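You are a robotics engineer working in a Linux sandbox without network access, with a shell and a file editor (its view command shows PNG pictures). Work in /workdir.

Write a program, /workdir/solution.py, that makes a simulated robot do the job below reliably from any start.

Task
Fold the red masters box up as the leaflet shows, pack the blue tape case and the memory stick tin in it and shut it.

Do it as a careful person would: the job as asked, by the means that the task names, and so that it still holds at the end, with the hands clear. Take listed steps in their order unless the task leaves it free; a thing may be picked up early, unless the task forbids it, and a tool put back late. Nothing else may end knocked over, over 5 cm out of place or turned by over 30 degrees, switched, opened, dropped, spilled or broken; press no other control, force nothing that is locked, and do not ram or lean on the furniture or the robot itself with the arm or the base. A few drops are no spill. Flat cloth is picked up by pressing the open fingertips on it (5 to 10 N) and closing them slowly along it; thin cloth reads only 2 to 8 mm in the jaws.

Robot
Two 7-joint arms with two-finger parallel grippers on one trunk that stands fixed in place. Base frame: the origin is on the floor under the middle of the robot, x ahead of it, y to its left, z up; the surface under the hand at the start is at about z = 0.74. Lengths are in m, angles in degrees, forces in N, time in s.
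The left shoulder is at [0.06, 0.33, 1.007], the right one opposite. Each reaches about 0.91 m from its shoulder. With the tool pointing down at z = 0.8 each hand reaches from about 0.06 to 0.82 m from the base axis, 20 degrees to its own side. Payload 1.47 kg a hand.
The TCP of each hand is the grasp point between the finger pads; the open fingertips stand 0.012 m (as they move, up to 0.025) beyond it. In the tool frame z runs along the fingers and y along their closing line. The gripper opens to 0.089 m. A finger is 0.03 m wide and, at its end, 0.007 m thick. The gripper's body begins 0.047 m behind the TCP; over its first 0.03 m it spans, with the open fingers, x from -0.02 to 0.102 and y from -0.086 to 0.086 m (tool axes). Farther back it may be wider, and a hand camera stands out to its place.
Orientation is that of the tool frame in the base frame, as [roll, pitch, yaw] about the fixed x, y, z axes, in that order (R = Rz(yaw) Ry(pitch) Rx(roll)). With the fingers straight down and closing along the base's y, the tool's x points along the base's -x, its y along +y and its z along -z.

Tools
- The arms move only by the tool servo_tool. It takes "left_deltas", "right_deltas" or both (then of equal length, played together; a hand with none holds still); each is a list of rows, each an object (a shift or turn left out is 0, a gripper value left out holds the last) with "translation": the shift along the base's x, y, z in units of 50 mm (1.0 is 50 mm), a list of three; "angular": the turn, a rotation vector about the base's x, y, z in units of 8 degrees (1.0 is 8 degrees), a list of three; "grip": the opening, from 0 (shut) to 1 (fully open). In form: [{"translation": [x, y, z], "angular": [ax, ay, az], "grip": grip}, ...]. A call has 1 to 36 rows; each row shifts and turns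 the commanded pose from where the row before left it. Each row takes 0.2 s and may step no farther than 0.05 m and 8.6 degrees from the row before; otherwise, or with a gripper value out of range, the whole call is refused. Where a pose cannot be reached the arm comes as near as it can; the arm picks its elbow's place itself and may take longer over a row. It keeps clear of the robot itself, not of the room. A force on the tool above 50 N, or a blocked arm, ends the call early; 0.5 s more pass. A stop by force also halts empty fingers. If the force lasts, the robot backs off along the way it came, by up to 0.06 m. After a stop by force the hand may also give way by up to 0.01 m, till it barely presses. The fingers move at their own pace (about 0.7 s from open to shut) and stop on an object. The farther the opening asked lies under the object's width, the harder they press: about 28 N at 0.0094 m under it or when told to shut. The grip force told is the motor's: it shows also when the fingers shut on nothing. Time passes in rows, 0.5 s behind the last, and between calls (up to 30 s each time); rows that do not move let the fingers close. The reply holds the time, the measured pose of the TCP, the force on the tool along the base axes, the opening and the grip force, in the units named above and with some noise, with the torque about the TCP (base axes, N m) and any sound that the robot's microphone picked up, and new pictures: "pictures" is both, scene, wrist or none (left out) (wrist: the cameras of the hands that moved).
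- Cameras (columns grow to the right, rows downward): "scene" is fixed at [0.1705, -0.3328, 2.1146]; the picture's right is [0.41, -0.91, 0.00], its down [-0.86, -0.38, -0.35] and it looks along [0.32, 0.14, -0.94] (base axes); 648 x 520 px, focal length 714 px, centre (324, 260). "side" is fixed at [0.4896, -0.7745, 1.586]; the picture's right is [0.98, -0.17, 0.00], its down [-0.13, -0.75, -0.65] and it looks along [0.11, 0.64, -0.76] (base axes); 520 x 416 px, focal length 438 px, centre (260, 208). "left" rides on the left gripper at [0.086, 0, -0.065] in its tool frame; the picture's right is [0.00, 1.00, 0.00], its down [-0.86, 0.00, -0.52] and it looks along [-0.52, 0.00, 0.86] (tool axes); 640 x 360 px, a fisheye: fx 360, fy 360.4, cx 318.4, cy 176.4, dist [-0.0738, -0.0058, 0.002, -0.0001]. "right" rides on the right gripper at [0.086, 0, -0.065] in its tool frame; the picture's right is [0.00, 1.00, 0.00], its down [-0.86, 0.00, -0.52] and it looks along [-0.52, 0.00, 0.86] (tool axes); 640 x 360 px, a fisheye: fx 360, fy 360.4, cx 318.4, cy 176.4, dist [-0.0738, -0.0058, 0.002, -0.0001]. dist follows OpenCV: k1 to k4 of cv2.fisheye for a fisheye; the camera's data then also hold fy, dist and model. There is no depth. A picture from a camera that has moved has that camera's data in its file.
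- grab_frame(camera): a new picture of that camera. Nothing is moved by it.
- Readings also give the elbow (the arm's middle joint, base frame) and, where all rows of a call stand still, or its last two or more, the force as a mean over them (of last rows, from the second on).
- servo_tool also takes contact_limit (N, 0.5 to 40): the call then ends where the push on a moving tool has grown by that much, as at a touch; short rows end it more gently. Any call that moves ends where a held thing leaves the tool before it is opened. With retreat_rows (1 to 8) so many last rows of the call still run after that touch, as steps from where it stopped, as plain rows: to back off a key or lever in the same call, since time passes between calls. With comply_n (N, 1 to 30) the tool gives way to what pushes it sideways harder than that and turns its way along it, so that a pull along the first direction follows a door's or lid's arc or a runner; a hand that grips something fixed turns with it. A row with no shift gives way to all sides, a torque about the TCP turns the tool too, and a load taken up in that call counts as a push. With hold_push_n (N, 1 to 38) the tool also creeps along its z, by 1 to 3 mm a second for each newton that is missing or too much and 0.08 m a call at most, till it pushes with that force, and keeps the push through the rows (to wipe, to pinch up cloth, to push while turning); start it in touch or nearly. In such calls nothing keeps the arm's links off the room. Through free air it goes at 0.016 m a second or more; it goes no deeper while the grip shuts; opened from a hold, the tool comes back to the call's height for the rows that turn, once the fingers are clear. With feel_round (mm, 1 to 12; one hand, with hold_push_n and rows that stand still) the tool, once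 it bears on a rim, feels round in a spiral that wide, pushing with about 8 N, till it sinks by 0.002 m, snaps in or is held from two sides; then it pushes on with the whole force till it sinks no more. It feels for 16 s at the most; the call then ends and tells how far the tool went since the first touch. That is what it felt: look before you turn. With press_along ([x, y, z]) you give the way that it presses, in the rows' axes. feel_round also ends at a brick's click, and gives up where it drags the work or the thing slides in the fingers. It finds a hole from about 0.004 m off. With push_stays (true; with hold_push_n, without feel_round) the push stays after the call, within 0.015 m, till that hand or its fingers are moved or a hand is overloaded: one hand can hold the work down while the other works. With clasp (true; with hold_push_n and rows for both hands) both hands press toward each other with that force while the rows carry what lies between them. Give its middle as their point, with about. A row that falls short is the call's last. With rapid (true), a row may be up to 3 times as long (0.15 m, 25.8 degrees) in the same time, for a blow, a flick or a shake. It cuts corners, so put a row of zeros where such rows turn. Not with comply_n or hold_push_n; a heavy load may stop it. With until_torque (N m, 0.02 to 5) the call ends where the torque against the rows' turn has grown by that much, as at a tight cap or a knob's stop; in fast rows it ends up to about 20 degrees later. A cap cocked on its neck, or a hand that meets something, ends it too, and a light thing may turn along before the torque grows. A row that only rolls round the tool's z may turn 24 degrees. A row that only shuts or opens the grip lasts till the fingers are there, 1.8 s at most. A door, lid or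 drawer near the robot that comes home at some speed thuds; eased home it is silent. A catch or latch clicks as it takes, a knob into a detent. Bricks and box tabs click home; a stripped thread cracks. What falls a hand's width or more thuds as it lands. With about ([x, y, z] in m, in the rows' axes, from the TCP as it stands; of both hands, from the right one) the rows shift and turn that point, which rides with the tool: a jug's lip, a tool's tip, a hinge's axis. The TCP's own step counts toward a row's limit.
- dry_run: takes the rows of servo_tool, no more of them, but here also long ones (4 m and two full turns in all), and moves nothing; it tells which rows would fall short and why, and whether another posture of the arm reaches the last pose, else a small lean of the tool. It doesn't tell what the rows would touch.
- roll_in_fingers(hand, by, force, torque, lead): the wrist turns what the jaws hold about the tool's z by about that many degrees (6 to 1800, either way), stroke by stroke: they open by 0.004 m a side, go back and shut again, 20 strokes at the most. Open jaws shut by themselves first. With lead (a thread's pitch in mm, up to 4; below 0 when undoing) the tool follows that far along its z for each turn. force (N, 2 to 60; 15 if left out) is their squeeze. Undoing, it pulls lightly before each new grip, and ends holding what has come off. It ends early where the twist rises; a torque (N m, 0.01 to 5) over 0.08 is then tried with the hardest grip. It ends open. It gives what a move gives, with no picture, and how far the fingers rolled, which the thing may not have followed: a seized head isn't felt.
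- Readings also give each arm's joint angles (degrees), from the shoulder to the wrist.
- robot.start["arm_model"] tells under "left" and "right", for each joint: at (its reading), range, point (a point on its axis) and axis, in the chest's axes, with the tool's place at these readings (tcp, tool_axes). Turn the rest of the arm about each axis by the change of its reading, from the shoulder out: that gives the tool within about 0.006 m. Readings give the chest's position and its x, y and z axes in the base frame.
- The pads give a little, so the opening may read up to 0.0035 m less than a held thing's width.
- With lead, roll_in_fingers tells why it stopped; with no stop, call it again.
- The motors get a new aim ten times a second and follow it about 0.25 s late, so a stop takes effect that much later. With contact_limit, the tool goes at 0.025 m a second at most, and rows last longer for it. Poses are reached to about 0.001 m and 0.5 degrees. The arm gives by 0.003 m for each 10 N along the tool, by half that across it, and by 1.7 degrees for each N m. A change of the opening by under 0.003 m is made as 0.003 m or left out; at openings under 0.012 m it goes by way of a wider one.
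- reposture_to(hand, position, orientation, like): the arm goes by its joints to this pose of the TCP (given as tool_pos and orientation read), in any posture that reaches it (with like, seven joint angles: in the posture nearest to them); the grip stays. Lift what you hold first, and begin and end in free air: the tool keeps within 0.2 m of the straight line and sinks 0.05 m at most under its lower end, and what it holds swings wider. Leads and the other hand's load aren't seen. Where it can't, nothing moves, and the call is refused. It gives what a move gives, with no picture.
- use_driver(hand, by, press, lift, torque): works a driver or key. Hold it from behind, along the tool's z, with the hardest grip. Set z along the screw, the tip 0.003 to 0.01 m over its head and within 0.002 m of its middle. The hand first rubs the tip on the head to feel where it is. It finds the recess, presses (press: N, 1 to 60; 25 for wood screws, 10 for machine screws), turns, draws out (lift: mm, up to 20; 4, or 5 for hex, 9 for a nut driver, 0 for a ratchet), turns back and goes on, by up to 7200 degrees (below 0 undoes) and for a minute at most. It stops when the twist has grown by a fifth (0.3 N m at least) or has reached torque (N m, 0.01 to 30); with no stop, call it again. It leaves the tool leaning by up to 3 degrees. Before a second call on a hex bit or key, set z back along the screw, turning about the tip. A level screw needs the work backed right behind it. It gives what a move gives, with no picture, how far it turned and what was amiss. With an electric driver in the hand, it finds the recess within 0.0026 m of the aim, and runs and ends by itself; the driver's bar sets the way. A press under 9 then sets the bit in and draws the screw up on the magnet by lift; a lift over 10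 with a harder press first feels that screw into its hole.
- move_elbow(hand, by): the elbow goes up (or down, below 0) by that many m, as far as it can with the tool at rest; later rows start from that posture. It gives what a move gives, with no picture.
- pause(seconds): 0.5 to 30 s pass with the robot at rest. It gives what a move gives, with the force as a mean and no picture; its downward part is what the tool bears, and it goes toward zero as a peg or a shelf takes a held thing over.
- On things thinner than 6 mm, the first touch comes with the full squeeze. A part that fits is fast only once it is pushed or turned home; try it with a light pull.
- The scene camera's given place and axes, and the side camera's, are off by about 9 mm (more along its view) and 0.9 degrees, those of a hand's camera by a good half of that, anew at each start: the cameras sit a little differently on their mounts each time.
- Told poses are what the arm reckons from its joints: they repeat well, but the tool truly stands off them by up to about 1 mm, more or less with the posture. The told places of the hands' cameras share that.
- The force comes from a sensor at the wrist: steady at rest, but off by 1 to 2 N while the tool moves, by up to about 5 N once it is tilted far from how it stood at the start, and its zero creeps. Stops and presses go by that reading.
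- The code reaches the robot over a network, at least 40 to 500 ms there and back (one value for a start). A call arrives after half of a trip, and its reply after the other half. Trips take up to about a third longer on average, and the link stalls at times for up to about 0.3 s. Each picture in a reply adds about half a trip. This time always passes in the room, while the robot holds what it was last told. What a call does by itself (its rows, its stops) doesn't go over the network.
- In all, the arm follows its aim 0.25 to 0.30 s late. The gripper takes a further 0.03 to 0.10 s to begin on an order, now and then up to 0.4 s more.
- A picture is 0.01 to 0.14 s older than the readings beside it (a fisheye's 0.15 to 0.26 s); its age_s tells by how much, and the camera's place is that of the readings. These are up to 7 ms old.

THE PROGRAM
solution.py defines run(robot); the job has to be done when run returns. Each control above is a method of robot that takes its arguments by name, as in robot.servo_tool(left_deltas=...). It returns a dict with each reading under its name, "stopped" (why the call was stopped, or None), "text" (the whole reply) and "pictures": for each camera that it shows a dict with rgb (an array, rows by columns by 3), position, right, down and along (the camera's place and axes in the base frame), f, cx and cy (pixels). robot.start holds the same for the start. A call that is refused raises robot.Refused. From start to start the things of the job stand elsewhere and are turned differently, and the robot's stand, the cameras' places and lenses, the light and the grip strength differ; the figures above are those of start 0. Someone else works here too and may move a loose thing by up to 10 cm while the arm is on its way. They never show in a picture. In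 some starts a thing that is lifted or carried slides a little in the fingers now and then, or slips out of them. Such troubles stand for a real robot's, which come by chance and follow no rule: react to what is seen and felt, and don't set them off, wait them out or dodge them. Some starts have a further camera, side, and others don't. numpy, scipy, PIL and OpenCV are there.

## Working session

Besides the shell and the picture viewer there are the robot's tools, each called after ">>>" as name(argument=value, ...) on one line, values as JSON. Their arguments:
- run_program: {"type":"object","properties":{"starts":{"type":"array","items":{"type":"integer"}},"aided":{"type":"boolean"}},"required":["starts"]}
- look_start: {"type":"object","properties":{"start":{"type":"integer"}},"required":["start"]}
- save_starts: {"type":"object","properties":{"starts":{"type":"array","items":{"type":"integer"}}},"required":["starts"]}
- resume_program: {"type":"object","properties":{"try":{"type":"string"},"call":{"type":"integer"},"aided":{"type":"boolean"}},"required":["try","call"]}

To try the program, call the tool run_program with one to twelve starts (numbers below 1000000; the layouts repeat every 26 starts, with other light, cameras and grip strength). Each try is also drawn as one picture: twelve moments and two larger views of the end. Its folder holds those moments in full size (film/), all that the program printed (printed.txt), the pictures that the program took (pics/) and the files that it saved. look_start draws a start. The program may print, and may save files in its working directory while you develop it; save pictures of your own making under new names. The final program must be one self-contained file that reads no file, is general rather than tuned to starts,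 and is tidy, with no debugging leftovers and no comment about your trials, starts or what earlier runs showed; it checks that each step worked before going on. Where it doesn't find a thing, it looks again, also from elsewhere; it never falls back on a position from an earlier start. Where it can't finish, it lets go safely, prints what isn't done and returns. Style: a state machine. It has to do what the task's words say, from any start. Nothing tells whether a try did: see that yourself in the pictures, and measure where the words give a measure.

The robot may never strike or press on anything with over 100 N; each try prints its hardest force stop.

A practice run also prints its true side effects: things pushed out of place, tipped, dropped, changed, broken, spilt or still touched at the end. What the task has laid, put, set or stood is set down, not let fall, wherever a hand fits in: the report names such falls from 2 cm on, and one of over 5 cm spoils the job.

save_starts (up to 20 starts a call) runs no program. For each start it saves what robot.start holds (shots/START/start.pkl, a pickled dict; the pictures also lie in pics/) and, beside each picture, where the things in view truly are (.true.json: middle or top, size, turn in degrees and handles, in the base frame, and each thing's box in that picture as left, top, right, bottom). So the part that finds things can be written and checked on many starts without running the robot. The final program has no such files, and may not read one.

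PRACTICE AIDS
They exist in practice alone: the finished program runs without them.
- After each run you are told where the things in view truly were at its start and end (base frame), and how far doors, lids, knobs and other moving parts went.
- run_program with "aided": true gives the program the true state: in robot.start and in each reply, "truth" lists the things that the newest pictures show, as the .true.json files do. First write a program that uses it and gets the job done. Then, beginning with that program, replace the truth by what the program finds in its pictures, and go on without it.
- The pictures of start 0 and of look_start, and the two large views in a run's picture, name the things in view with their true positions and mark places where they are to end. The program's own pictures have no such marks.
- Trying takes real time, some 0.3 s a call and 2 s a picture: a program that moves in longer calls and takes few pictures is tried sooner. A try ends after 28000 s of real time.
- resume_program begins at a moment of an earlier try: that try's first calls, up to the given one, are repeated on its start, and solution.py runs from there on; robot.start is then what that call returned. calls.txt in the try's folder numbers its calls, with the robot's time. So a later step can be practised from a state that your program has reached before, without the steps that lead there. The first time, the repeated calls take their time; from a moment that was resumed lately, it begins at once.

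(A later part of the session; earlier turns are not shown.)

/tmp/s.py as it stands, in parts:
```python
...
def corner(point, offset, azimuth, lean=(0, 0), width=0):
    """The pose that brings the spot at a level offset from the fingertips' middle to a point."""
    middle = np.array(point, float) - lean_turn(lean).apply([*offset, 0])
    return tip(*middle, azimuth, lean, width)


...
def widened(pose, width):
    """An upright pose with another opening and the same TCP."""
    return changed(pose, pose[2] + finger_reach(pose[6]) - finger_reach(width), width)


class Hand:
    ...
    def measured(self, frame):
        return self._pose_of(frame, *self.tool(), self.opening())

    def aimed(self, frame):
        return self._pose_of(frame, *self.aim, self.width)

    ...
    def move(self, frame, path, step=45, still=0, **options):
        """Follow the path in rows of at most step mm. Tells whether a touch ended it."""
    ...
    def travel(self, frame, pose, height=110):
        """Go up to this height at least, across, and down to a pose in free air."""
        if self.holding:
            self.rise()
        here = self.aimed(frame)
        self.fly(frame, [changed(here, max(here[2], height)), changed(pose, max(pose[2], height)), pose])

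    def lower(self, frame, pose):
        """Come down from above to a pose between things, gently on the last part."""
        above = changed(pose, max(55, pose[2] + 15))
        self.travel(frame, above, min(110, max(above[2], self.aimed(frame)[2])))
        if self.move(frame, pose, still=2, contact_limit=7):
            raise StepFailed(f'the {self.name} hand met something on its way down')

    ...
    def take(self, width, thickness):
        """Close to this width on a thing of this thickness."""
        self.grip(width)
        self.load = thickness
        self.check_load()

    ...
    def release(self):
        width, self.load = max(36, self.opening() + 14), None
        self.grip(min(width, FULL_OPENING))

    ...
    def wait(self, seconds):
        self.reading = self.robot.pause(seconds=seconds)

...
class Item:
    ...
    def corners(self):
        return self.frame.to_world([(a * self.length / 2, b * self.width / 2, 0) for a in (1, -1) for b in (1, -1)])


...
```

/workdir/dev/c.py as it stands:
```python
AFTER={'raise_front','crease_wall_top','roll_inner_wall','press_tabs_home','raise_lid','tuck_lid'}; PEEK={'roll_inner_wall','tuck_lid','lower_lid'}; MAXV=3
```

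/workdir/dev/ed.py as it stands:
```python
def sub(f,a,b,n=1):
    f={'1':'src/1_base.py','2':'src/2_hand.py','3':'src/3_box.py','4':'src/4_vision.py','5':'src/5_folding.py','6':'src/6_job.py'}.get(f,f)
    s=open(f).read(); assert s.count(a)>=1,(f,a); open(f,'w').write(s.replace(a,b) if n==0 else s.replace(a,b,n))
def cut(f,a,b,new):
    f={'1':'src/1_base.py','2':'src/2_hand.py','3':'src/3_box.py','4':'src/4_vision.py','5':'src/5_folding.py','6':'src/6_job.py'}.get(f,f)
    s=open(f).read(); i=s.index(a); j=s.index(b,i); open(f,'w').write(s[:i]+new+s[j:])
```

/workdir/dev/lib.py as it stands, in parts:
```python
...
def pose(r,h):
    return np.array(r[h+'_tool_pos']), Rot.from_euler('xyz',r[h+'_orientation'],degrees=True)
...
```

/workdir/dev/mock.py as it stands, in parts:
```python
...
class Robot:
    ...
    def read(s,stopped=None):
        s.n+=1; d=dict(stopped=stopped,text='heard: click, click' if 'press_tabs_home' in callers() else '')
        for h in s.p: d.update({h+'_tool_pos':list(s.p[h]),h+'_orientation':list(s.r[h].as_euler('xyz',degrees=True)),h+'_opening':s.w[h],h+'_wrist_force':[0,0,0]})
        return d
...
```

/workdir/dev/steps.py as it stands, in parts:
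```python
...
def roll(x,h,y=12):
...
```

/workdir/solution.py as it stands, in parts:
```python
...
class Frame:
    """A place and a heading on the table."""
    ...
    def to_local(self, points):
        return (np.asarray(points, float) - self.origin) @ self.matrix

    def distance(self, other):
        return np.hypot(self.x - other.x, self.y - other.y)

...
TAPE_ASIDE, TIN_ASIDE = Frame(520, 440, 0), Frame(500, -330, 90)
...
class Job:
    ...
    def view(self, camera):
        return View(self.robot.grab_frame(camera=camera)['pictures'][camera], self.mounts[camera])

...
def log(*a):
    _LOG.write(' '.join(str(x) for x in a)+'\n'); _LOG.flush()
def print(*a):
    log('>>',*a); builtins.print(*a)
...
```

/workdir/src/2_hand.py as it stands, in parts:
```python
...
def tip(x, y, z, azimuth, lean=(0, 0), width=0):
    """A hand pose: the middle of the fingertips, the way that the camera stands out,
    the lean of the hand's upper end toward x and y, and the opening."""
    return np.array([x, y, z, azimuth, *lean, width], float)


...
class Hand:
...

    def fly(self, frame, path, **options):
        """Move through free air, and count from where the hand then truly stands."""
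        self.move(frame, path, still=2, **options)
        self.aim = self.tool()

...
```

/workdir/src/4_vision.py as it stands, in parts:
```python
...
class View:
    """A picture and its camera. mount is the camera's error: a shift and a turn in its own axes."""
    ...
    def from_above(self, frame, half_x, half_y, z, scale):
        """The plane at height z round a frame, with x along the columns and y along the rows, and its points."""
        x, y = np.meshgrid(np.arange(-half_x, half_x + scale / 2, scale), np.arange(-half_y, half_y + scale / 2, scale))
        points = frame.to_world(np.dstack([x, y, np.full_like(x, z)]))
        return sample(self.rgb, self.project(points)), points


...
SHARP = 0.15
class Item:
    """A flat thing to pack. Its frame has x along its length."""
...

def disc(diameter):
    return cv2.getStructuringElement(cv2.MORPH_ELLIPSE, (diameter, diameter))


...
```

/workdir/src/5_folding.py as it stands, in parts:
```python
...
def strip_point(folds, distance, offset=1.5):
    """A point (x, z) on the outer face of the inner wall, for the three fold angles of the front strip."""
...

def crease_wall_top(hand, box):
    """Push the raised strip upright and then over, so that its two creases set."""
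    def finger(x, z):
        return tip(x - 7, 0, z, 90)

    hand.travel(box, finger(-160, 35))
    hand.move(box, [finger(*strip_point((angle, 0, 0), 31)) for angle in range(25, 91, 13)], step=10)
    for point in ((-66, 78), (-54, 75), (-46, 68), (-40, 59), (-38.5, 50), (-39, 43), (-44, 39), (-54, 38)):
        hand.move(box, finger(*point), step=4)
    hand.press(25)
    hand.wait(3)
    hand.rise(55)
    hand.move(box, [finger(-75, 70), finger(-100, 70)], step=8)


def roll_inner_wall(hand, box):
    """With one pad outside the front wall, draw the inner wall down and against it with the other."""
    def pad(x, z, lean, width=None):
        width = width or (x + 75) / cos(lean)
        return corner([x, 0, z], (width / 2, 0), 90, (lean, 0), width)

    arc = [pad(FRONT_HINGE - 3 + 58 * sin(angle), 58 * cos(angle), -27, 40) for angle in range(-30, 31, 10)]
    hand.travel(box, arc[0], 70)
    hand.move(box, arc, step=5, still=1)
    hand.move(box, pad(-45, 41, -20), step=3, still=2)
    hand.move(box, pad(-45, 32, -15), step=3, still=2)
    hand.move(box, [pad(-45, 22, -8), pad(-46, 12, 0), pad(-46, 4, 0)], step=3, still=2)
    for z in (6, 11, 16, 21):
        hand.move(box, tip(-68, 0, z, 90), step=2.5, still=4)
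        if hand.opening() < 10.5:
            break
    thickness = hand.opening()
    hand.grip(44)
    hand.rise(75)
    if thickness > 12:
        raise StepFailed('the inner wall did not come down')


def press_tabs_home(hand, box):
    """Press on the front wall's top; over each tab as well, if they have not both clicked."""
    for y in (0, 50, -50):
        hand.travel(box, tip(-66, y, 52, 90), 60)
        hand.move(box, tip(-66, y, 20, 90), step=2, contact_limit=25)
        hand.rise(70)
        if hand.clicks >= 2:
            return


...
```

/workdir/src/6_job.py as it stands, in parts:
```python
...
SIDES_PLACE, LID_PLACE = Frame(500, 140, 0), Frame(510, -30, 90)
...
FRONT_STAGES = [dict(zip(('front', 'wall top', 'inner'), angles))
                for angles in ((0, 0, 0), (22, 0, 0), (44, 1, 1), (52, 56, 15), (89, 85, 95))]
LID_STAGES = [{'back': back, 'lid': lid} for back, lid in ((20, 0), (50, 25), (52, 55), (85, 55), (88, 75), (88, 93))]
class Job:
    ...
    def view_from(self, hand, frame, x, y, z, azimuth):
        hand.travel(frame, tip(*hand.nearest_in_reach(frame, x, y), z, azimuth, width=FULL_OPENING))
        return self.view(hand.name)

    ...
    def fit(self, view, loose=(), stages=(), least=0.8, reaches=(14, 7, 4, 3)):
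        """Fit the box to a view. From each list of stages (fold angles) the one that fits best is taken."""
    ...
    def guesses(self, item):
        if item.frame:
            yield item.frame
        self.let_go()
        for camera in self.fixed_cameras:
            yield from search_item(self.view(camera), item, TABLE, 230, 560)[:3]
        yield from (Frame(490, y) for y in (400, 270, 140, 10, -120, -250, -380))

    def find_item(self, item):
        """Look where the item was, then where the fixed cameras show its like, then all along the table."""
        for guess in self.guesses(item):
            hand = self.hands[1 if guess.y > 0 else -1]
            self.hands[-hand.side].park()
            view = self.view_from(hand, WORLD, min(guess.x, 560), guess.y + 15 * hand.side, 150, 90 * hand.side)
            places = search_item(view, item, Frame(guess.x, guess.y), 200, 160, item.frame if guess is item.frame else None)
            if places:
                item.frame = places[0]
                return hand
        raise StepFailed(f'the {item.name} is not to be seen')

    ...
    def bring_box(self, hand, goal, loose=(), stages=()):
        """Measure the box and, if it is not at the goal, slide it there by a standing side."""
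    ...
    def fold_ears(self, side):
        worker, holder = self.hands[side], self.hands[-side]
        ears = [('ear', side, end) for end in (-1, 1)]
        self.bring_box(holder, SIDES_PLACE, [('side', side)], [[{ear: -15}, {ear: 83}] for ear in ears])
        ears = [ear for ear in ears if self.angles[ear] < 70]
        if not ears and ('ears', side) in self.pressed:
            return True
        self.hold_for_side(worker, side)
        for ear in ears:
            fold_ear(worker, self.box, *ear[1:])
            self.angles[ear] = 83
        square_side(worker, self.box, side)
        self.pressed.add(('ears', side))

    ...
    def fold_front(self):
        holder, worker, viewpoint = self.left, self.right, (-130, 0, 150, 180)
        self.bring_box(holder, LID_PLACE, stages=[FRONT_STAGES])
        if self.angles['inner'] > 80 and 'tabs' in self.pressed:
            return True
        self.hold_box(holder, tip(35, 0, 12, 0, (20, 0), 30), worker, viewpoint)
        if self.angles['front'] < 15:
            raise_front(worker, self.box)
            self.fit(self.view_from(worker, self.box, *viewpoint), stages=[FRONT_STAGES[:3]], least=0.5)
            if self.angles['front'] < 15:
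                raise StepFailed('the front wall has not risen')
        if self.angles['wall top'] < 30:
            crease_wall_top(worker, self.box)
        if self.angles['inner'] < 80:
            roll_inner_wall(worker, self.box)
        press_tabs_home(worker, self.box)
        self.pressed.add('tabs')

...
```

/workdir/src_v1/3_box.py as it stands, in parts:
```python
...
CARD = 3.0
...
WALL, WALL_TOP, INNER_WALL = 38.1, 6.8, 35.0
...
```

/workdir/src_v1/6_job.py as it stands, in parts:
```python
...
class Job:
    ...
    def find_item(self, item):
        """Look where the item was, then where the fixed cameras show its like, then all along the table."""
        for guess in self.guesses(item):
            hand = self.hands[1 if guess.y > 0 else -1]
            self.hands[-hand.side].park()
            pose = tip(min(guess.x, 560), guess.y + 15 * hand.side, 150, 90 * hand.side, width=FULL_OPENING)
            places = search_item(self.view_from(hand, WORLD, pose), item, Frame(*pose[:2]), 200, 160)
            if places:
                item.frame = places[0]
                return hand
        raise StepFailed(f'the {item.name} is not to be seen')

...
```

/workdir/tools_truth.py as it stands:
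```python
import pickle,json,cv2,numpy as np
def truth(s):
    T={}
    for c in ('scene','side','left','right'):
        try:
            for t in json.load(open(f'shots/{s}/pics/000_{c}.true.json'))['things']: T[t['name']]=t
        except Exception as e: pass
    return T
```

```bash
cd /workdir; cat dev/ed.py; python3 - <<'E'
import sys; sys.path.insert(0,'dev')
from ed import *
cut('5','def crease_wall_top','def roll_inner_wall','''def crease_wall_top(hand, box):
    """Pinch the raised strip just above its first crease, and bend it there by bringing the front wall down."""
    def on_strip(front, lean):
        x, z = strip_point((front, 90 + lean - front, 0), 3.2 - WALL_TOP, 0)
        return tip(x, 0, z, -90, (lean, 0))

    upright = widened(on_strip(90, 0), 60)
    hand.lower(box, upright - [42, 0, 0, 0, 0, 0, 0])
    hand.move(box, upright, step=8, still=2)
    hand.take(0, CARD)
    bent = on_strip(12, 27)
    hand.move(box, [on_strip(front, min(27, 90 - front)) for front in range(80, 19, -10)] + [bent], step=5, still=2)
    hand.reach(box, bent, 8)
    hand.wait(4)
    hand.move(box, [on_strip(front, 27) for front in range(20, 71, 10)], step=5, still=4)
    hand.release()
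    hand.move(box, hand.aimed(box) + [20, 0, 45, 0, 0, 0, 0], step=10)


''')
sub('5',"return corner([x, 0, z], (width / 2, 0), 90, (lean, 0), width)","return corner([x, 0, z], (width / 2, 0), -90, (lean, 0), width)")
sub('5',"for angle in range(-30, 31, 10)]\n    hand.travel(box, arc[0], 70)","for angle in range(-50, 31, 10)]\n    hand.travel(box, arc[0], 95)")
sub('5',"tip(-68, 0, z, 90)","tip(-68, 0, z, -90)")
sub('5',"tip(-66, y, 52, 90)","tip(-66, y, 52, -90)")
sub('5',"tip(-66, y, 20, 90)","tip(-66, y, 20, -90)")
sub('2',"    def fly(self","""    def reach(self, frame, pose, most):
        \"\"\"The arm gives under a load: aim beyond the pose, by up to most mm, till the fingertips are at it.\"\"\"
        for _ in range(2):
            beyond = self.aimed(frame)[:3] - self.measured(frame)[:3]
            beyond *= min(1, most / max(np.linalg.norm(beyond), 1e-6))
            self.move(frame, np.r_[pose[:3] + beyond, pose[3:]], step=3, still=2)

    def fly(self""")
sub('6',"tip(35, 0, 12, 0, (20, 0), 30)","tip(45, 0, 12, 0, (28, 0), 30)")
sub('6',"((0, 0, 0), (22, 0, 0), (44, 1, 1), (52, 56, 15), (89, 85, 95))","((0, 0, 0), (22, 0, 0), (44, 1, 1), (38, 60, 0), (52, 60, 45), (89, 85, 95))")
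E
echo "AFTER={'raise_front','crease_wall_top','roll_inner_wall','press_tabs_home','raise_lid','tuck_lid'}; PEEK={'crease_wall_top','reach','roll_inner_wall','tuck_lid','lower_lid'}; MAXV=2; STOP_AFTER='fold_front'" > dev/c.py
./B; python3 dev/mock.py 2 | tail -3; ./R 074_start2 fold_front
```

```text
def sub(f,a,b,n=1):
    f={'1':'src/1_base.py','2':'src/2_hand.py','3':'src/3_box.py','4':'src/4_vision.py','5':'src/5_folding.py','6':'src/6_job.py'}.get(f,f)
    s=open(f).read(); assert s.count(a)>=1,(f,a); open(f,'w').write(s.replace(a,b) if n==0 else s.replace(a,b,n))
def cut(f,a,b,new):
    f={'1':'src/1_base.py','2':'src/2_hand.py','3':'src/3_box.py','4':'src/4_vision.py','5':'src/5_folding.py','6':'src/6_job.py'}.get(f,f)
    s=open(f).read(); i=s.index(a); j=s.index(b,i); open(f,'w').write(s[:i]+new+s[j:])
survey 0; tape_away 22; tape_away 34; _tin_away 36; irst_side 41; irst_side 66; ight_side 73; ight_side 107; left_side 114; ight_ears 114; ight_ears 134; left_ears 141; left_ears 165; old_front 172; old_front 223; back_wall 229; back_wall 239; _and_flap 241; _and_flap 308; pack_tape 312; pack_tape 327; pack_tin 333; pack_tin 346; shut_lid 350; shut_lid 368; The box is folded, packed and shut.
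{'box': (510, -29, 90), 'tape': (474, -20, 270), 'tin': (550, -21, -90)}
074_start2 call 209 calls.txt has 294
```

>>> resume_program(try="074_start2", call=209, aided=true)

```text
start 2: the program ran to its end; ended at 734 s after 76 calls; force stops 0; side effects: none; picture: runs/075_start2/film.png
truly, at the start (base frame, m): red masters box middle [0.554, -0.094, 0.741], turned -73.0 degrees; blue tape case middle [0.511, 0.087, 0.748], turned 180.0 degrees; red masters box inside top [0.555, -0.094, 0.743], turned -73.0 degrees; memory stick tin middle [0.479, -0.353, 0.748], turned -87.0 degrees; red masters box left side middle [0.522, 0.012, 0.741], turned to 0.0 degrees (shut 90.0, open 0.0); red masters box left front ear middle [0.434, -0.014, 0.741], turned to 0.0 degrees (shut 90.0, open 0.0); red masters box left back ear middle [0.608, 0.037, 0.741], turned to 0.0 degrees (shut 90.0, open 0.0); red masters box front wall middle [0.466, -0.12, 0.741], turned to -0.0 degrees (shut 90.0, open 0.0); red masters box wall top middle [0.445, -0.126, 0.741], turned to 0.0 degrees (shut 90.0, open 0.0); red masters box inner wall middle [0.424, -0.133, 0.741], turned to 0.0 degrees (shut 90.0, open 0.0); red masters box right front ear middle [0.497, -0.226, 0.741], turned to 0.0 degrees (shut 90.0, open 0.0); red masters box back wall middle [0.641, -0.068, 0.741], turned to 0.0 degrees (shut 90.0, open 0.0); red masters box left lid wing middle [0.696, 0.054, 0.741], turned to 0.0 degrees (shut 90.0, open 0.0); red masters box right side middle [0.585, -0.2, 0.741], turned to 0.0 degrees (shut 90.0, open 0.0); red masters box lid middle [0.722, -0.044, 0.741], turned to 0.0 degrees (shut 90.0, open 0.0); red masters box right back ear middle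 [0.671, -0.174, 0.741], turned to 0.0 degrees (shut 90.0, open 0.0)
truly, at the end (base frame, m): red masters box middle [0.513, -0.023, 0.741], turned 0.0 degrees; blue tape case middle [0.522, 0.441, 0.748], turned 180.0 degrees; red masters box inside top [0.513, -0.022, 0.743], turned 0.0 degrees; memory stick tin middle [0.479, -0.353, 0.748], turned -87.0 degrees; red masters box wall top middle [0.513, -0.092, 0.78], turned to 88.9 degrees (shut 90.0, open 0.0); red masters box inner wall middle [0.513, -0.088, 0.761], turned to 90.0 degrees (shut 90.0, open 0.0); red masters box front wall middle [0.513, -0.095, 0.761], turned to 89.2 degrees (shut 90.0, open 0.0); red masters box right front ear middle [0.581, -0.092, 0.761], turned to 89.5 degrees (shut 90.0, open 0.0); red masters box left front ear middle [0.444, -0.092, 0.761], turned to 89.5 degrees (shut 90.0, open 0.0); red masters box right side middle [0.604, -0.023, 0.761], turned to 88.9 degrees (shut 90.0, open 0.0); red masters box left side middle [0.421, -0.023, 0.761], turned to 88.9 degrees (shut 90.0, open 0.0); red masters box right back ear middle [0.583, 0.047, 0.761], turned to 84.9 degrees (shut 90.0, open 0.0); red masters box left back ear middle [0.442, 0.048, 0.761], turned to 81.0 degrees (shut 90.0, open 0.0); red masters box back wall middle [0.512, 0.067, 0.742], turned to 0.0 degrees (shut 90.0, open 0.0); red masters box lid middle [0.512, 0.153, 0.742], turned to -0.0 degrees (shut 90.0, open 0.0); red masters box right lid wing middle [0.613, 0.156, 0.742], turned to 0.0 degrees (shut 90.0, open 0.0)
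truly, parts that move: red masters box left side turns from 90 (shut) to 0 (open) degrees: 0 at the start, 0 to 144.8 on the way, 88.9 at the end; red masters box left front ear turns from 90 (shut) to 0 (open) degrees: 0 at the start, -25 to 135.5 on the way, 89.5 at the end; red masters box left back ear turns from 90 (shut) to 0 (open) degrees: 0 at the start, -25 to 145.6 on the way, 81 at the end; red masters box front wall turns from 90 (shut) to 0 (open) degrees: -0 at the start, -0 to 90.7 on the way, 89.2 at the end; red masters box wall top turns from 90 (shut) to 0 (open) degrees: 0 at the start, 0 to 98.8 on the way, 88.9 at the end; red masters box inner wall turns from 90 (shut) to 0 (open) degrees: 0 at the start, -1.1 to 108.4 on the way, 90 at the end; red masters box right front ear turns from 90 (shut) to 0 (open) degrees: 0 at the start, -27.9 to 145.7 on the way, 89.5 at the end; red masters box back wall turns from 90 (shut) to 0 (open) degrees: 0 at the start, -0.3 to 0 on the way, 0 at the end
```

```bash
cd /workdir; ./L 170
```

```text
/workdir/runs/075_start2
[fold_front] call 209 t=558
  fit measure 215 err [-2.  -2.9] 1.1 95/93/85/73/77/75 FW~0 WT~0 IW~0 | LS=85 RS=86 LF=75 RF=81 LB=81 RB=85
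  fit measure 222 err [-1.8 -0.1] 1.2 93/90/79/73/75/69 FW~0 WT~0 IW~0 | 
  fit hold_bo 227 err [-0.  -0.9] 1.0 94 | 
  after raise_front 238 LS=79 RS=83 FW=44 WT=1 IW=1
  fit fold_fr 240 err [2.5 0.3] 0.7 36/35/57 FW~44 WT~1 IW~1 | 
     crease 244 aim [-71.5   0.   46.2] at [-71.1  -0.2  46.3] w60.0 F [-0.8  0.2  1. ]  LS=77 RS=82 LF=83 RF=85 FW=68 WT=3
     crease 247 aim [-107.3    0.    12.3] at [-109.5    0.7   14.8] w3.3 F [-2.6  3.2  7.2]  LF=75 RF=81 FW=17 WT=93 IW=8
     reach 249 aim [-105.1   -0.7    9.8] at [-110.3    0.2   11.8] w3.3 F [-6.2  4.7  8.5]  FW=12 WT=98
     reach 251 aim [-102.2   -0.9   10.2] at [-109.7    0.1   12.7] w3.3 F [-9.4  5.2  8.1]  FW=13 IW=6
     crease 254 aim [-83.1   0.   40.2] at [-85.5  -0.6  39.1] w3.3 F [-2.5 -1.8  0.8]  LF=83 RF=85 FW=69 WT=48 IW=1
     crease 257 aim [-63.1   0.   85.2] at [-62.7  -0.4  84.9] w36.0 F [-0.1 -0.8  0.5]  LF=75 RF=81 FW=38 WT=57
  after crease_wall_top 258 
     roll_i 261 aim [-63.3   0.   41.1] at [-62.4  -1.4  42.1] w39.3 F [-1.8  0.5  2.2]  LS=79 LF=104 RF=98 FW=85 WT=73 IW=4
     roll_i 263 aim [-60.    0.   35.5] at [-58.   -1.6  39. ] w32.7 F [-1.   2.   7.3]  LS=83 RS=84 LF=114 RF=107 FW=90 WT=76 IW=7
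     roll_i 266 aim [-60.   0.  28.] at [-59.1  -1.3  29.1] w30.9 F [-1.2 -0.6  4.7]  LS=90 RS=90 LF=90 RF=93 WT=96 IW=10
     roll_i 268 aim [-60.5   0.    4. ] at [-59.4  -1.1   4.4] w30.0 F [ 0.  -0.2  4.8]  RF=90 WT=98 IW=47
     roll_i 270 aim [-68.   0.   6.] at [-69.8  -0.7   3.9] w9.3 F [-0.1 -1.7  1.5]  LS=88 RS=88 WT=72 IW=108
  after roll_inner_wall 273 FW=89 WT=79 IW=99
   ! 275 heard: click, click
  after press_tabs_home 277 LS=89 WT=89 IW=90
[fold_front1] call 277 t=718
  fit measure 284 err [-2.   2.7] 0.4 72/72/68/59/65/87 FW~89 WT~85 IW~95 | 
END LS=89 RS=89 LF=90 RF=90 LB=81 RB=85 FW=89 WT=89 IW=90 BW=0 LID=-0 LW=0 RW=0
calls 285 t 732.9
```

```bash
cd /workdir; python3 - <<'E'
import sys; sys.path.insert(0,'dev')
from ed import *
cut('2',"    def reach(self","    def fly(self","")
sub('5',"""    bent = on_strip(12, 27)
    hand.move(box, [on_strip(front, min(27, 90 - front)) for front in range(80, 19, -10)] + [bent], step=5, still=2)
    hand.reach(box, bent, 8)
""","""    hand.move(box, [on_strip(front, min(27, 90 - front)) for front in np.linspace(80, 6, 9)], step=5)
""")
E
cat dev/t2.py; cat tools_truth.py; ls shots/0 shots/0/pics; ls runs/074_start13/pics | head -30; cat runs/074_start13/pics/037_left.json | head -c 600; grep -c item runs/07[0-4]*/log.txt
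```

```text
exec(open('/workdir/dev/tv.py').read())
sys.path.insert(0,'/workdir')
from tools_truth import truth
items=[Item('blue tape case',(80,57,16),True,1),Item('memory stick tin',(94,44,17),False,-1)]
def err(f,t): 
    if f is None: return 'None'
    return f"({f.x-t['centre'][0]*1000:.0f},{f.y-t['centre'][1]*1000:.0f},{wrap(2*(f.yaw-t['yaw']))/2:.0f}{' '+f.info if hasattr(f,'info') else ''})"
errs=lambda fs,t:' '.join(err(f,t) for f in fs)+' ; '
for s in range(26):
    st=pickle.load(open(f'shots/{s}/start.pkl','rb')); T=truth(s); T=T if isinstance(T,dict) else {x['name']:x for x in T}
    v=View(st['pictures']['scene'],np.zeros(6)); t=time.time()
    print(s,*[errs(search_item(v,i,Frame(510,0),230,560),T[i.name]) for i in items],round(time.time()-t,1))
for s in (10,21,4):
    S=pickle.load(open(f'runs/054_start{s}/survey.pkl','rb')); F=tframe(S['truth'])
    m={'L':np.zeros(6),'R':np.zeros(6)}; V=[View(S[k],m[k[0]]) for k in ('L0','L1','L2','R0','R1')]
    fit_box(V,F,{},calibrate=True,reaches=(20,10,5,3,3))
    for i,h in zip(items,'LR'):
        t=S['truth'][i.name]; o=[errs(search_item(View(S['scene'],np.zeros(6)),i,Frame(510,0),230,560),t)]
        for k in ('','2'):
            v=View(S[i.name+k],m[h]); f=search_item(v,i,Frame(t['centre'][0]*1000,t['centre'][1]*1000),180,180); o+=[errs(f,t)]
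        print(s,i.name,*o)
import pickle,json,cv2,numpy as np
def truth(s):
    T={}
    for c in ('scene','side','left','right'):
        try:
            for t in json.load(open(f'shots/{s}/pics/000_{c}.true.json'))['things']: T[t['name']]=t
        except Exception as e: pass
    return T
shots/0:
pics
start.pkl

shots/0/pics:
000_left.json
000_left.png
000_left.true.json
000_right.json
000_right.png
000_right.true.json
000_scene.json
000_scene.png
000_scene.true.json
000_side.json
000_side.png
000_side.true.json
000_left.json
000_left.png
000_right.json
000_right.png
000_scene.json
000_scene.png
000_side.json
000_side.png
007_scene.json
007_scene.png
009_right.json
009_right.png
013_right.json
013_right.png
019_left.json
019_left.png
023_left.json
023_left.png
025_left.json
025_left.png
030_scene.json
030_scene.png
032_left.json
032_left.png
034_left.json
034_left.png
037_left.json
037_left.png
041_scene.json
041_scene.png
{"position": [0.4275, 0.4644, 0.9675], "right": [1.0, 0.0035, -0.0016], "down": [0.0038, -0.8565, 0.516], "along": [0.0004, -0.516, -0.8566], "f": 360.0, "cx": 318.4, "cy": 176.4, "fy": 360.4, "dist": [-0.0738, -0.0058, 0.002, -0.0001], "model": "fisheye", "age_s": 0.175}runs/070_start1/log.txt:0
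runs/070_start10/log.txt:0
runs/070_start13/log.txt:0
runs/070_start2/log.txt:0
runs/070_start24/log.txt:0
runs/070_start3/log.txt:0
runs/071_start1/log.txt:3
runs/071_start10/log.txt:3
runs/071_start13/log.txt:4
runs/071_start2/log.txt:3
runs/071_start24/log.txt:4
runs/071_start4/log.txt:3
runs/072_start13/log.txt:4
runs/073_start13/log.txt:0
runs/074_start13/log.txt:1
runs/074_start2/log.txt:3
```

```bash
cd /workdir; python3 - <<'E'
s=open('src/4_vision.py').read()
i=s.index('def disc(')
s=s[:i]+'''def top_edges(view, item, frame, reach, scale):
    """For each spot within reach mm of frame: how sharp the two ends and the two sides of the item's top
    would be, if it lay there along frame's x. Gives the two maps and their spots."""
    rim = int(item.length / 2 / scale) + 4
    half = (int(reach / scale) + rim) * scale
    image, points = view.from_above(frame, half, half, item.height, scale)
    seen = cv2.erode(image.any(axis=2).astype(np.uint8), np.ones((7, 7), np.uint8))
    image, maps = np.log(cv2.GaussianBlur(image, (0, 0), 1.2 if scale < 2 else 0.7) + 20), []
    for axis, size, other in ((1, item.length, item.width), (0, item.width, item.length)):
        band = int((other / 2 - 8) / scale) * 2 + 1
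        slope = cv2.blur(np.gradient(image, axis=axis) * seen[..., None], (1, band) if axis else (band, 1))
        edges = cv2.dilate(np.sqrt(np.linalg.norm(slope, axis=2) / scale), np.ones((1, 3) if axis else (3, 1)))
        apart = round(size / 2 / scale)
        maps.append((np.roll(edges, apart, axis) * np.roll(edges, -apart, axis))[rim:-rim, rim:-rim])
    return *maps, points[rim:-rim, rim:-rim]


def search_item(view, item, area, half_x, half_y):
    """The places in the area where the item may lie, best first."""
    peaks, tried, places = [], [], []
    for yaw in range(0, 180, 6):
        ends, sides, points = top_edges(view, item, Frame(area.x, area.y, yaw), np.hypot(half_x, half_y), 2)
        score = np.minimum(ends, sides) * np.all(np.abs(area.to_local(points))[..., :2] < [half_x, half_y], axis=2)
        best = (score > SHARP / 6) & (score == cv2.dilate(score, np.ones((15, 15))))
        peaks += [(value, Frame(x, y, yaw)) for value, (x, y, _) in zip(score[best], points[best])]
    for _, frame in sorted(peaks, key=lambda peak: -peak[0]):
        if len(tried) < 12 and not any(frame.distance(other) < 20 for other in tried) \\
                and colours_fit(view, item, frame):
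            tried.append(frame)
            places.append(fit_item(view, item, frame, 5, 6))
    least = SHARP if view.on_hand else SHARP / 3
    return [frame for frame, sharpness in sorted(places, key=lambda place: -place[1]) if sharpness > least]


def fit_item(view, item, frame, reach=20, turn=40):
    """The place near frame where the item's top shows best, and how sharp its edges are there."""
    for scale, reach, turns in ((1, reach, np.arange(-turn, turn + 1, 3)), (0.5, 4, np.arange(-3, 3.1, 0.5))):
        results = []
        for yaw in frame.yaw + turns:
            ends, sides, points = top_edges(view, item, Frame(frame.x, frame.y, yaw), reach, scale)
            score = ends * sides
            best = np.unravel_index(np.argmax(cv2.blur(score, (3, 3))), score.shape)
            results.append((score[best], min(ends[best], sides[best]), *points[best][:2], yaw))
        _, sharpness, *place = max(results)
        frame = Frame(*place)
    return frame, sharpness * colours_fit(view, item, frame)


def colours_fit(view, item, frame):
    """Both items bear a light label. Only a hand's camera is near enough to tell blue through glare."""
    red, green, blue = cv2.split(view.from_above(frame, item.length / 2, item.width / 2, item.height, 1)[0] + 10)
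    is_blue = np.mean(blue / red > 1.5 * np.percentile(blue / red, 25)) > 0.035
    labelled = np.median(green) > 0.9 * np.median(view.rgb[::4, ::4, 1]) and np.mean(red > 1.6 * green) < 0.05
    return labelled and (is_blue == item.blue or not (view.on_hand or is_blue))
'''
open('src/4_vision.py','w').write(s)
E
./B
cat > dev/t8.py <<'E'
import sys,pickle,glob,json,time,os,cv2,numpy as np
os.environ['OMP_NUM_THREADS']='1'
sys.path.insert(0,'/workdir')
from solution import *
import solution as S
from tools_truth import truth
from multiprocessing import Pool
cv2.setNumThreads(1)
items=[Item('blue tape case',(80,57,16),True),Item('memory stick tin',(94,44,17),False)]
def load(p):
    d=json.load(open(p[:-4]+'.json')); d['rgb']=cv2.imread(p)[...,::-1]; return View(d,np.zeros(6))
def scene(s):
    st=pickle.load(open(f'shots/{s}/start.pkl','rb')); T=truth(s); o=[]
    for c in ('scene','side'):
        if c not in st['pictures']: continue
        v=View(st['pictures'][c],np.zeros(6)); t=time.time()
        for i in items:
            fs=search_item(v,i,Frame(510,0),230,560); F=Frame(*np.array(T[i.name]['centre'][:2])*1000)
            r=[k for k,f in enumerate(fs) if f.distance(F)<45]
            o.append(f"{r[0] if r else '-'}/{len(fs)}")
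    return f"{s}:"+','.join(o)
def wrist(p):
    v=load(p); s=int(p.split('start')[1].split('/')[0]); T=truth(s%26); o=[]
    c=v.position+v.axes[2]*(v.position[2]/-v.axes[2][2])
    for i,goal in zip(items,(TAPE_ASIDE,TIN_ASIDE)):
        for f in search_item(v,i,Frame(*c[:2]),200,160):
            F=Frame(*np.array(T[i.name]['centre'][:2])*1000)
            o.append((i.name[:4],'ok' if min(f.distance(F),f.distance(goal))<8 else f'?{p[5:]} {f.x:.0f},{f.y:.0f}',round(float(fit_item(v,i,f,4,3)[1]),2)))
    return o
if __name__=='__main__':
    with Pool(os.cpu_count()) as P:
        t=time.time()
        if 's' in sys.argv[1]: print(*P.map(scene,range(26)),time.time()-t)
        if 'w' in sys.argv[1]:
            ps=[p for p in sorted(glob.glob('runs/07[0-4]*/pics/0[0-4]*.png')) if ('left' in p or 'right' in p) and '/000_' not in p]
            R=[x for r in P.map(wrist,ps) for x in r]; print(len(ps),time.time()-t)
            for n in ('blue','memo'):
                ok=sorted(x[2] for x in R if x[0]==n and x[1]=='ok'); print(n,len(ok),ok[:6],ok[-3:]); print(*[x[1:] for x in R if x[0]==n and x[1]!='ok'],sep='\n')
E
nproc; timeout 550 python3 dev/t8.py sw
```

```text
2
0:0/9,7/11,0/5,0/8 1:0/8,4/12,1/6,0/4 2:0/7,0/5,0/11,0/10 3:0/10,-/10,0/3,0/2 4:0/11,1/8,0/10,2/11 5:2/12,0/12,0/8,0/8 6:0/11,-/9,1/7,0/2 7:0/8,-/10,4/10,0/6 8:0/10,-/11,0/10,0/6 9:0/10,-/9,0/6,0/8 10:0/11,2/10,0/11,0/11 11:0/12,0/10,0/4,0/3 12:0/9,-/12,0/4,0/3 13:0/10,-/8,0/3,0/7 14:2/10,0/10,0/8,0/4 15:1/9,0/11,1/4,0/1 16:5/11,-/10,0/4,-/1 17:0/11,-/9,0/3,0/5 18:0/9,-/11,0/10,0/11 19:0/10,-/10,-/8,0/9 20:0/9,0/9,0/5,0/6 21:0/5,3/10,0/11,0/10 22:0/12,0/10,0/6,0/4 23:0/10,3/8,0/10,0/7 24:0/9,6/9,0/10,0/8 25:0/11,0/11,0/10,0/5 176.76855540275574
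124 314.0777893066406
blue 50 [0.15, 0.15, 0.18, 0.18, 0.18, 0.18] [0.4, 0.41, 0.42]
('?070_start1/pics/024_left.png 468,125', 0.2)
('?070_start1/pics/027_left.png 473,131', 0.15)
('?070_start1/pics/036_left.png 462,127', 0.15)
('?070_start1/pics/038_left.png 485,123', 0.2)
('?070_start1/pics/041_left.png 500,131', 0.16)
('?070_start10/pics/033_left.png 497,115', 0.28)
('?070_start10/pics/036_left.png 496,115', 0.32)
('?070_start10/pics/038_left.png 497,113', 0.47)
('?070_start13/pics/023_left.png 426,353', 0.18)
('?071_start1/pics/024_left.png 468,125', 0.2)
('?071_start1/pics/027_left.png 473,131', 0.15)
('?071_start10/pics/033_left.png 497,115', 0.28)
('?071_start10/pics/036_left.png 497,113', 0.45)
('?071_start10/pics/048_left.png 530,436', 0.45)
('?071_start2/pics/009_right.png 508,46', 0.16)
('?071_start4/pics/033_left.png 523,156', 0.34)
('?071_start4/pics/036_left.png 523,157', 0.32)
('?071_start4/pics/048_left.png 510,443', 0.41)
('?074_start13/pics/023_left.png 422,353', 0.19)
('?074_start13/pics/037_left.png 339,340', 0.36)
('?074_start13/pics/043_left.png 338,339', 0.33)
('?074_start2/pics/009_right.png 508,46', 0.16)
memo 1 [0.28] [0.28]
```

```bash
cd /workdir; cat > /tmp/a.py <<'E'
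import sys; sys.argv=['','']; sys.path.insert(0,'/workdir/dev')
from t8 import *
L=[('070_start1/pics/024_left.png',468,125),('070_start1/pics/038_left.png',485,123),('070_start10/pics/033_left.png',497,115),('070_start13/pics/023_left.png',426,353),('071_start2/pics/009_right.png',508,46),('074_start13/pics/037_left.png',339,340)]
ims=[]
for p,x,y in L:
    v=load('runs/'+p); f,s=fit_item(v,items[0],Frame(x,y),4,90)
    im=v.from_above(Frame(x,y),90,90,16,1)[0][...,::-1].astype(np.uint8).copy(); items[0].frame=f
    for c in items[0].corners(): cv2.circle(im,(int(c[0]-x+90),int(c[1]-y+90)),2,(0,255,0),-1)
    ims.append(im)
cv2.imwrite('v/m.png',np.hstack(ims))
E
python3 /tmp/a.py; grep -h "item tin" runs/07[1-4]*/log.txt; grep -h "item tape" runs/07[1-4]*/log.txt | head -20
```

```text
  item tin 41 502,-324,-86 true [ 502. -325.    8.] -86 tilt 0
  item tin 41 543,-360,-83 true [ 541. -359.    8.] -83 tilt 0
  item tin 41 500,-91,-6 true [498. -91.   8.] -7 tilt 0
  item tin 52 500,-325,-90 true [ 499. -325.    8.] -90 tilt 0
  item tin 41 481,-352,-86 true [ 479. -353.    8.] -87 tilt 0
  item tin 43 443,-157,83 true [ 443. -157.    8.] -97 tilt 0
  item tin 54 501,-331,-90 true [ 500. -332.    8.] -90 tilt 0
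  item tin 41 569,-385,-84 true [ 567. -385.    8.] -85 tilt 0
  item tin 41 500,-91,-7 true [498. -91.   8.] -7 tilt 0
  item tin 52 501,-324,-90 true [ 500. -325.    8.] -90 tilt 0
  item tin 41 480,-352,-86 true [ 479. -353.    8.] -87 tilt 0
  item tape case 25 467,141,-84 true [467. 139.   8.] -84 tilt 0
  item tape case 36 522,444,0 true [522. 440.   8.] 180 tilt 0
  item tape case 25 489,123,-84 true [489. 121.   8.] -85 tilt 0
  item tape case 36 522,444,0 true [522. 442.   8.] 180 tilt 0
  item tape case 25 427,365,-90 true [427. 361.   8.] -92 tilt 0
  item tape case 36 517,443,0 true [518. 439.   8.] 179 tilt 0
  item tape case 25 509,90,0 true [511.  87.   8.] 180 tilt 0
  item tape case 36 519,443,1 true [521. 440.   8.] -180 tilt 0
  item tape case 25 457,289,7 true [460. 286.   8.] 6 tilt 0
  item tape case 36 520,441,0 true [522. 439.   8.] 0 tilt 0
  item tape case 25 530,157,-86 true [532. 156.   8.] -87 tilt 0
  item tape case 36 517,444,0 true [519. 441.   8.] -180 tilt 0
  item tape case 25 427,364,-90 true [427. 361.   8.] -92 tilt 0
  item tape case 36 519,444,0 true [520. 440.   8.] 180 tilt 0
  item tape case 25 427,364,-91 true [427. 361.   8.] -92 tilt 0
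  item tape case 25 509,90,0 true [511.  87.   8.] 180 tilt 0
  item tape case 36 520,444,1 true [522. 441.   8.] 180 tilt 0
```

View /workdir/v/m.png

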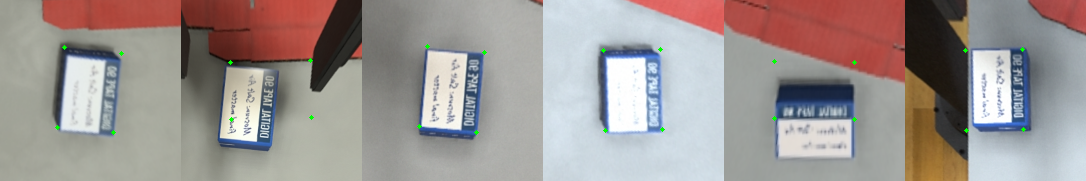

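```bash
cd /workdir; ls runs/071_start1/pics runs/071_start2/pics | tr '\n' ' ' | sed 's/[0-9a-z_]*.json//g'; grep -E "^(3[6-9]|4[0-2]) " runs/071_start1/calls.txt | cut -c1-120
```

```text
runs/071_start1/pics:  000_left.png  000_right.png  000_scene.png  000_side.png  007_scene.png  009_right.png  013_right.png  020_left.png  024_left.png  027_left.png  031_scene.png  033_left.png  036_left.png  048_left.png  052_scene.png  054_right.png  058_right.png  059_scene.png  runs/071_start2/pics:  000_left.png  000_right.png  000_scene.png  000_side.png  007_scene.png  009_right.png  013_right.png  019_left.png  023_left.png  025_left.png  030_scene.png  032_left.png  035_left.png  047_left.png  050_scene.png  052_right.png  056_right.png  057_scene.png 36 96.0 s grab_frame
37 98.5 s servo_tool
38 101.4 s servo_tool
39 101.8 s grab_frame
40 105.9 s servo_tool
41 106.2 s grab_frame
42 115.3 s servo_tool
```

```bash
cd /workdir; cat > /tmp/a.py <<'E'
import sys; sys.argv=['','']; sys.path.insert(0,'/workdir/dev')
from t8 import *
ps=sorted(glob.glob('runs/071*/pics/05[0-9]_right.png'))+sorted(glob.glob('runs/064*/pics/*right.png'))[-8:]+sorted(glob.glob('runs/069*/pics/*right.png'))[:3]
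with Pool(2) as P:
    for p,r in zip(ps,P.map(wrist,ps)): print(p[5:],[(a,b if b=='ok' else b.split()[-1],c) for a,b,c in r])
E
python3 /tmp/a.py
```

```text
071_start1/pics/054_right.png [('memo', 'ok', 0.24)]
071_start1/pics/058_right.png []
071_start10/pics/054_right.png []
071_start10/pics/058_right.png []
071_start13/pics/053_right.png [('memo', 'ok', 0.29)]
071_start13/pics/056_right.png [('memo', '506,-91', 0.25)]
071_start2/pics/052_right.png [('memo', 'ok', 0.41)]
071_start2/pics/056_right.png []
071_start24/pics/052_right.png []
071_start24/pics/055_right.png [('memo', 'ok', 0.36)]
071_start24/pics/057_right.png [('memo', 'ok', 0.3)]
071_start4/pics/053_right.png [('memo', 'ok', 0.55)]
071_start4/pics/057_right.png []
069_start25/pics/513_right.png [('blue', '477,-21', 0.58), ('memo', '554,-21', 0.28)]
069_start25/pics/528_right.png []
069_start25/pics/537_right.png []
```

```bash
cd /workdir; cat > /tmp/a.py <<'E'
import sys; sys.argv=['','']; sys.path.insert(0,'/workdir/dev')
from t8 import *
ims=[]
for p,s in (('071_start10/pics/054_right.png',10),('071_start24/pics/052_right.png',24),('071_start1/pics/054_right.png',1),('071_start13/pics/053_right.png',13),('071_start4/pics/053_right.png',4)):
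    v=load('runs/'+p); t=truth(s)[items[1].name]; F=Frame(*np.array(t['centre'][:2])*1000,t['yaw'])
    f,sh=fit_item(v,items[1],F); e,sd,_=top_edges(v,items[1],f,2,0.5)
    print(p,v.position.round(),F.origin,f.origin.round(),f.yaw-F.yaw,sh,e.max(),sd.max(),colours_fit(v,items[1],f))
    ims.append(v.from_above(F,90,90,17,1)[0][...,::-1].astype(np.uint8))
cv2.imwrite('v/m.png',np.hstack(ims))
E
python3 /tmp/a.py
```

```text
071_start10/pics/054_right.png [ 521. -447.  226.] [ 541. -359.    0.] [ 552. -358.    0.] -0.5 0.11592544 0.118063875 0.47469616 True
071_start24/pics/052_right.png [ 560. -376.  226.] [ 443. -157.    0.] [ 448. -168.    0.] 0.0 0.09661162 0.097525835 0.19701615 True
071_start1/pics/054_right.png [ 509. -425.  226.] [ 502. -325.    0.] [ 505. -323.    0.] -0.5 0.23665315 0.24085703 0.47366285 True
071_start13/pics/053_right.png [ 482. -177.  226.] [498. -91.   0.] [502. -93.   0.] -0.5 0.2995021 0.2996929 0.37899405 True
071_start4/pics/053_right.png [ 560. -491.  226.] [ 567. -385.    0.] [ 570. -392.    0.] 0.0 0.55118275 0.55380785 0.5562626 True
```

View /workdir/v/m.png

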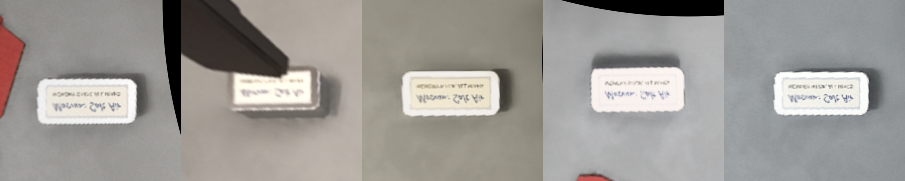

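```bash
cd /workdir; python3 - <<'E'
import sys; sys.path.insert(0,'dev')
from ed import *
sub('4',"""        edges = cv2.dilate(np.sqrt(np.linalg.norm(slope, axis=2) / scale), np.ones((1, 3) if axis else (3, 1)))
""","""        slack = np.ones((1, max(3, int(3.5 / scale))))
        edges = cv2.dilate(np.sqrt(np.linalg.norm(slope, axis=2) / scale), slack if axis else slack.T)
""")
sub('4',"cv2.blur(score, (3, 3))","cv2.GaussianBlur(score, (0, 0), 1 / scale)")
E
./B; python3 /tmp/a.py; timeout 550 python3 dev/t8.py s
```

```text
071_start10/pics/054_right.png [ 521. -447.  226.] [ 541. -359.    0.] [ 552. -354.    0.] -0.5 0.25575176 0.26178485 0.48679116 True
071_start24/pics/052_right.png [ 560. -376.  226.] [ 443. -157.    0.] [ 448. -168.    0.] 0.5 0.10981794 0.110222094 0.19822021 True
071_start1/pics/054_right.png [ 509. -425.  226.] [ 502. -325.    0.] [ 505. -323.    0.] -0.5 0.470328 0.5018789 0.47366285 True
071_start13/pics/053_right.png [ 482. -177.  226.] [498. -91.   0.] [502. -93.   0.] -0.5 0.29980937 0.30011576 0.37899405 True
071_start4/pics/053_right.png [ 560. -491.  226.] [ 567. -385.    0.] [ 570. -392.    0.] 0.0 0.55118275 0.55380785 0.5562626 True
0:0/10,9/11,0/6,0/11 1:0/9,4/12,0/7,0/4 2:0/9,0/5,0/11,0/10 3:0/11,-/10,0/2,0/3 4:0/11,0/9,0/11,1/11 5:1/12,0/12,0/10,0/7 6:0/12,-/10,0/8,0/4 7:0/10,-/10,1/11,0/8 8:0/11,-/11,0/10,0/7 9:0/12,-/9,0/6,0/8 10:0/11,6/10,0/11,0/11 11:0/12,0/10,0/4,0/4 12:0/10,-/12,0/4,0/2 13:0/9,-/9,0/6,0/8 14:1/11,0/10,0/9,0/4 15:1/11,0/11,1/4,0/1 16:10/12,-/11,0/4,-/2 17:0/12,4/11,0/7,0/6 18:0/11,-/11,2/11,0/11 19:0/10,-/10,-/9,0/10 20:0/10,0/9,0/6,0/7 21:0/9,6/10,0/11,0/10 22:0/12,0/9,0/6,0/6 23:0/11,3/9,0/11,0/9 24:0/10,9/10,0/11,0/10 25:0/12,1/11,0/12,0/7 163.8862340450287
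```

```bash
cd /workdir; python3 - <<'E'
import sys; sys.path.insert(0,'dev')
from ed import *
sub('6',"200, 160, item.frame if guess is item.frame else None)","200, 160)")
sub('6',"TABLE, 230, 560)[:3]","TABLE, 230, 560)[:2]")
sub('6',"""        self.bring_box(holder, SIDES_PLACE, [('side', side)], [[{ear: -15}, {ear: 83}] for ear in ears])
""","""        stages = [[{ear: -15}, {ear: 83}] for ear in ears]
        self.bring_box(holder, SIDES_PLACE, [('side', side)], stages)
        self.fit(self.view_from(holder, self.box, 0, -40 * side, 150, -90 * side), [('side', side)], stages, 0.6)
""")
E
echo "AFTER={'overfold','raise_front','crease_wall_top','roll_inner_wall','press_tabs_home','raise_lid','tuck_lid'}; PEEK={'tuck_lid','lower_lid'}; MAXV=3" > dev/c.py
./B; python3 dev/mock.py 10 | tail -2; ./B dev/dbg.py dev/c.py
```

```text
Not done: pack tape, pack tin, shut lid
{'box': (510, -29, 450), 'tape': (474, -20, -90), 'tin': (541, -360, -83)}
```

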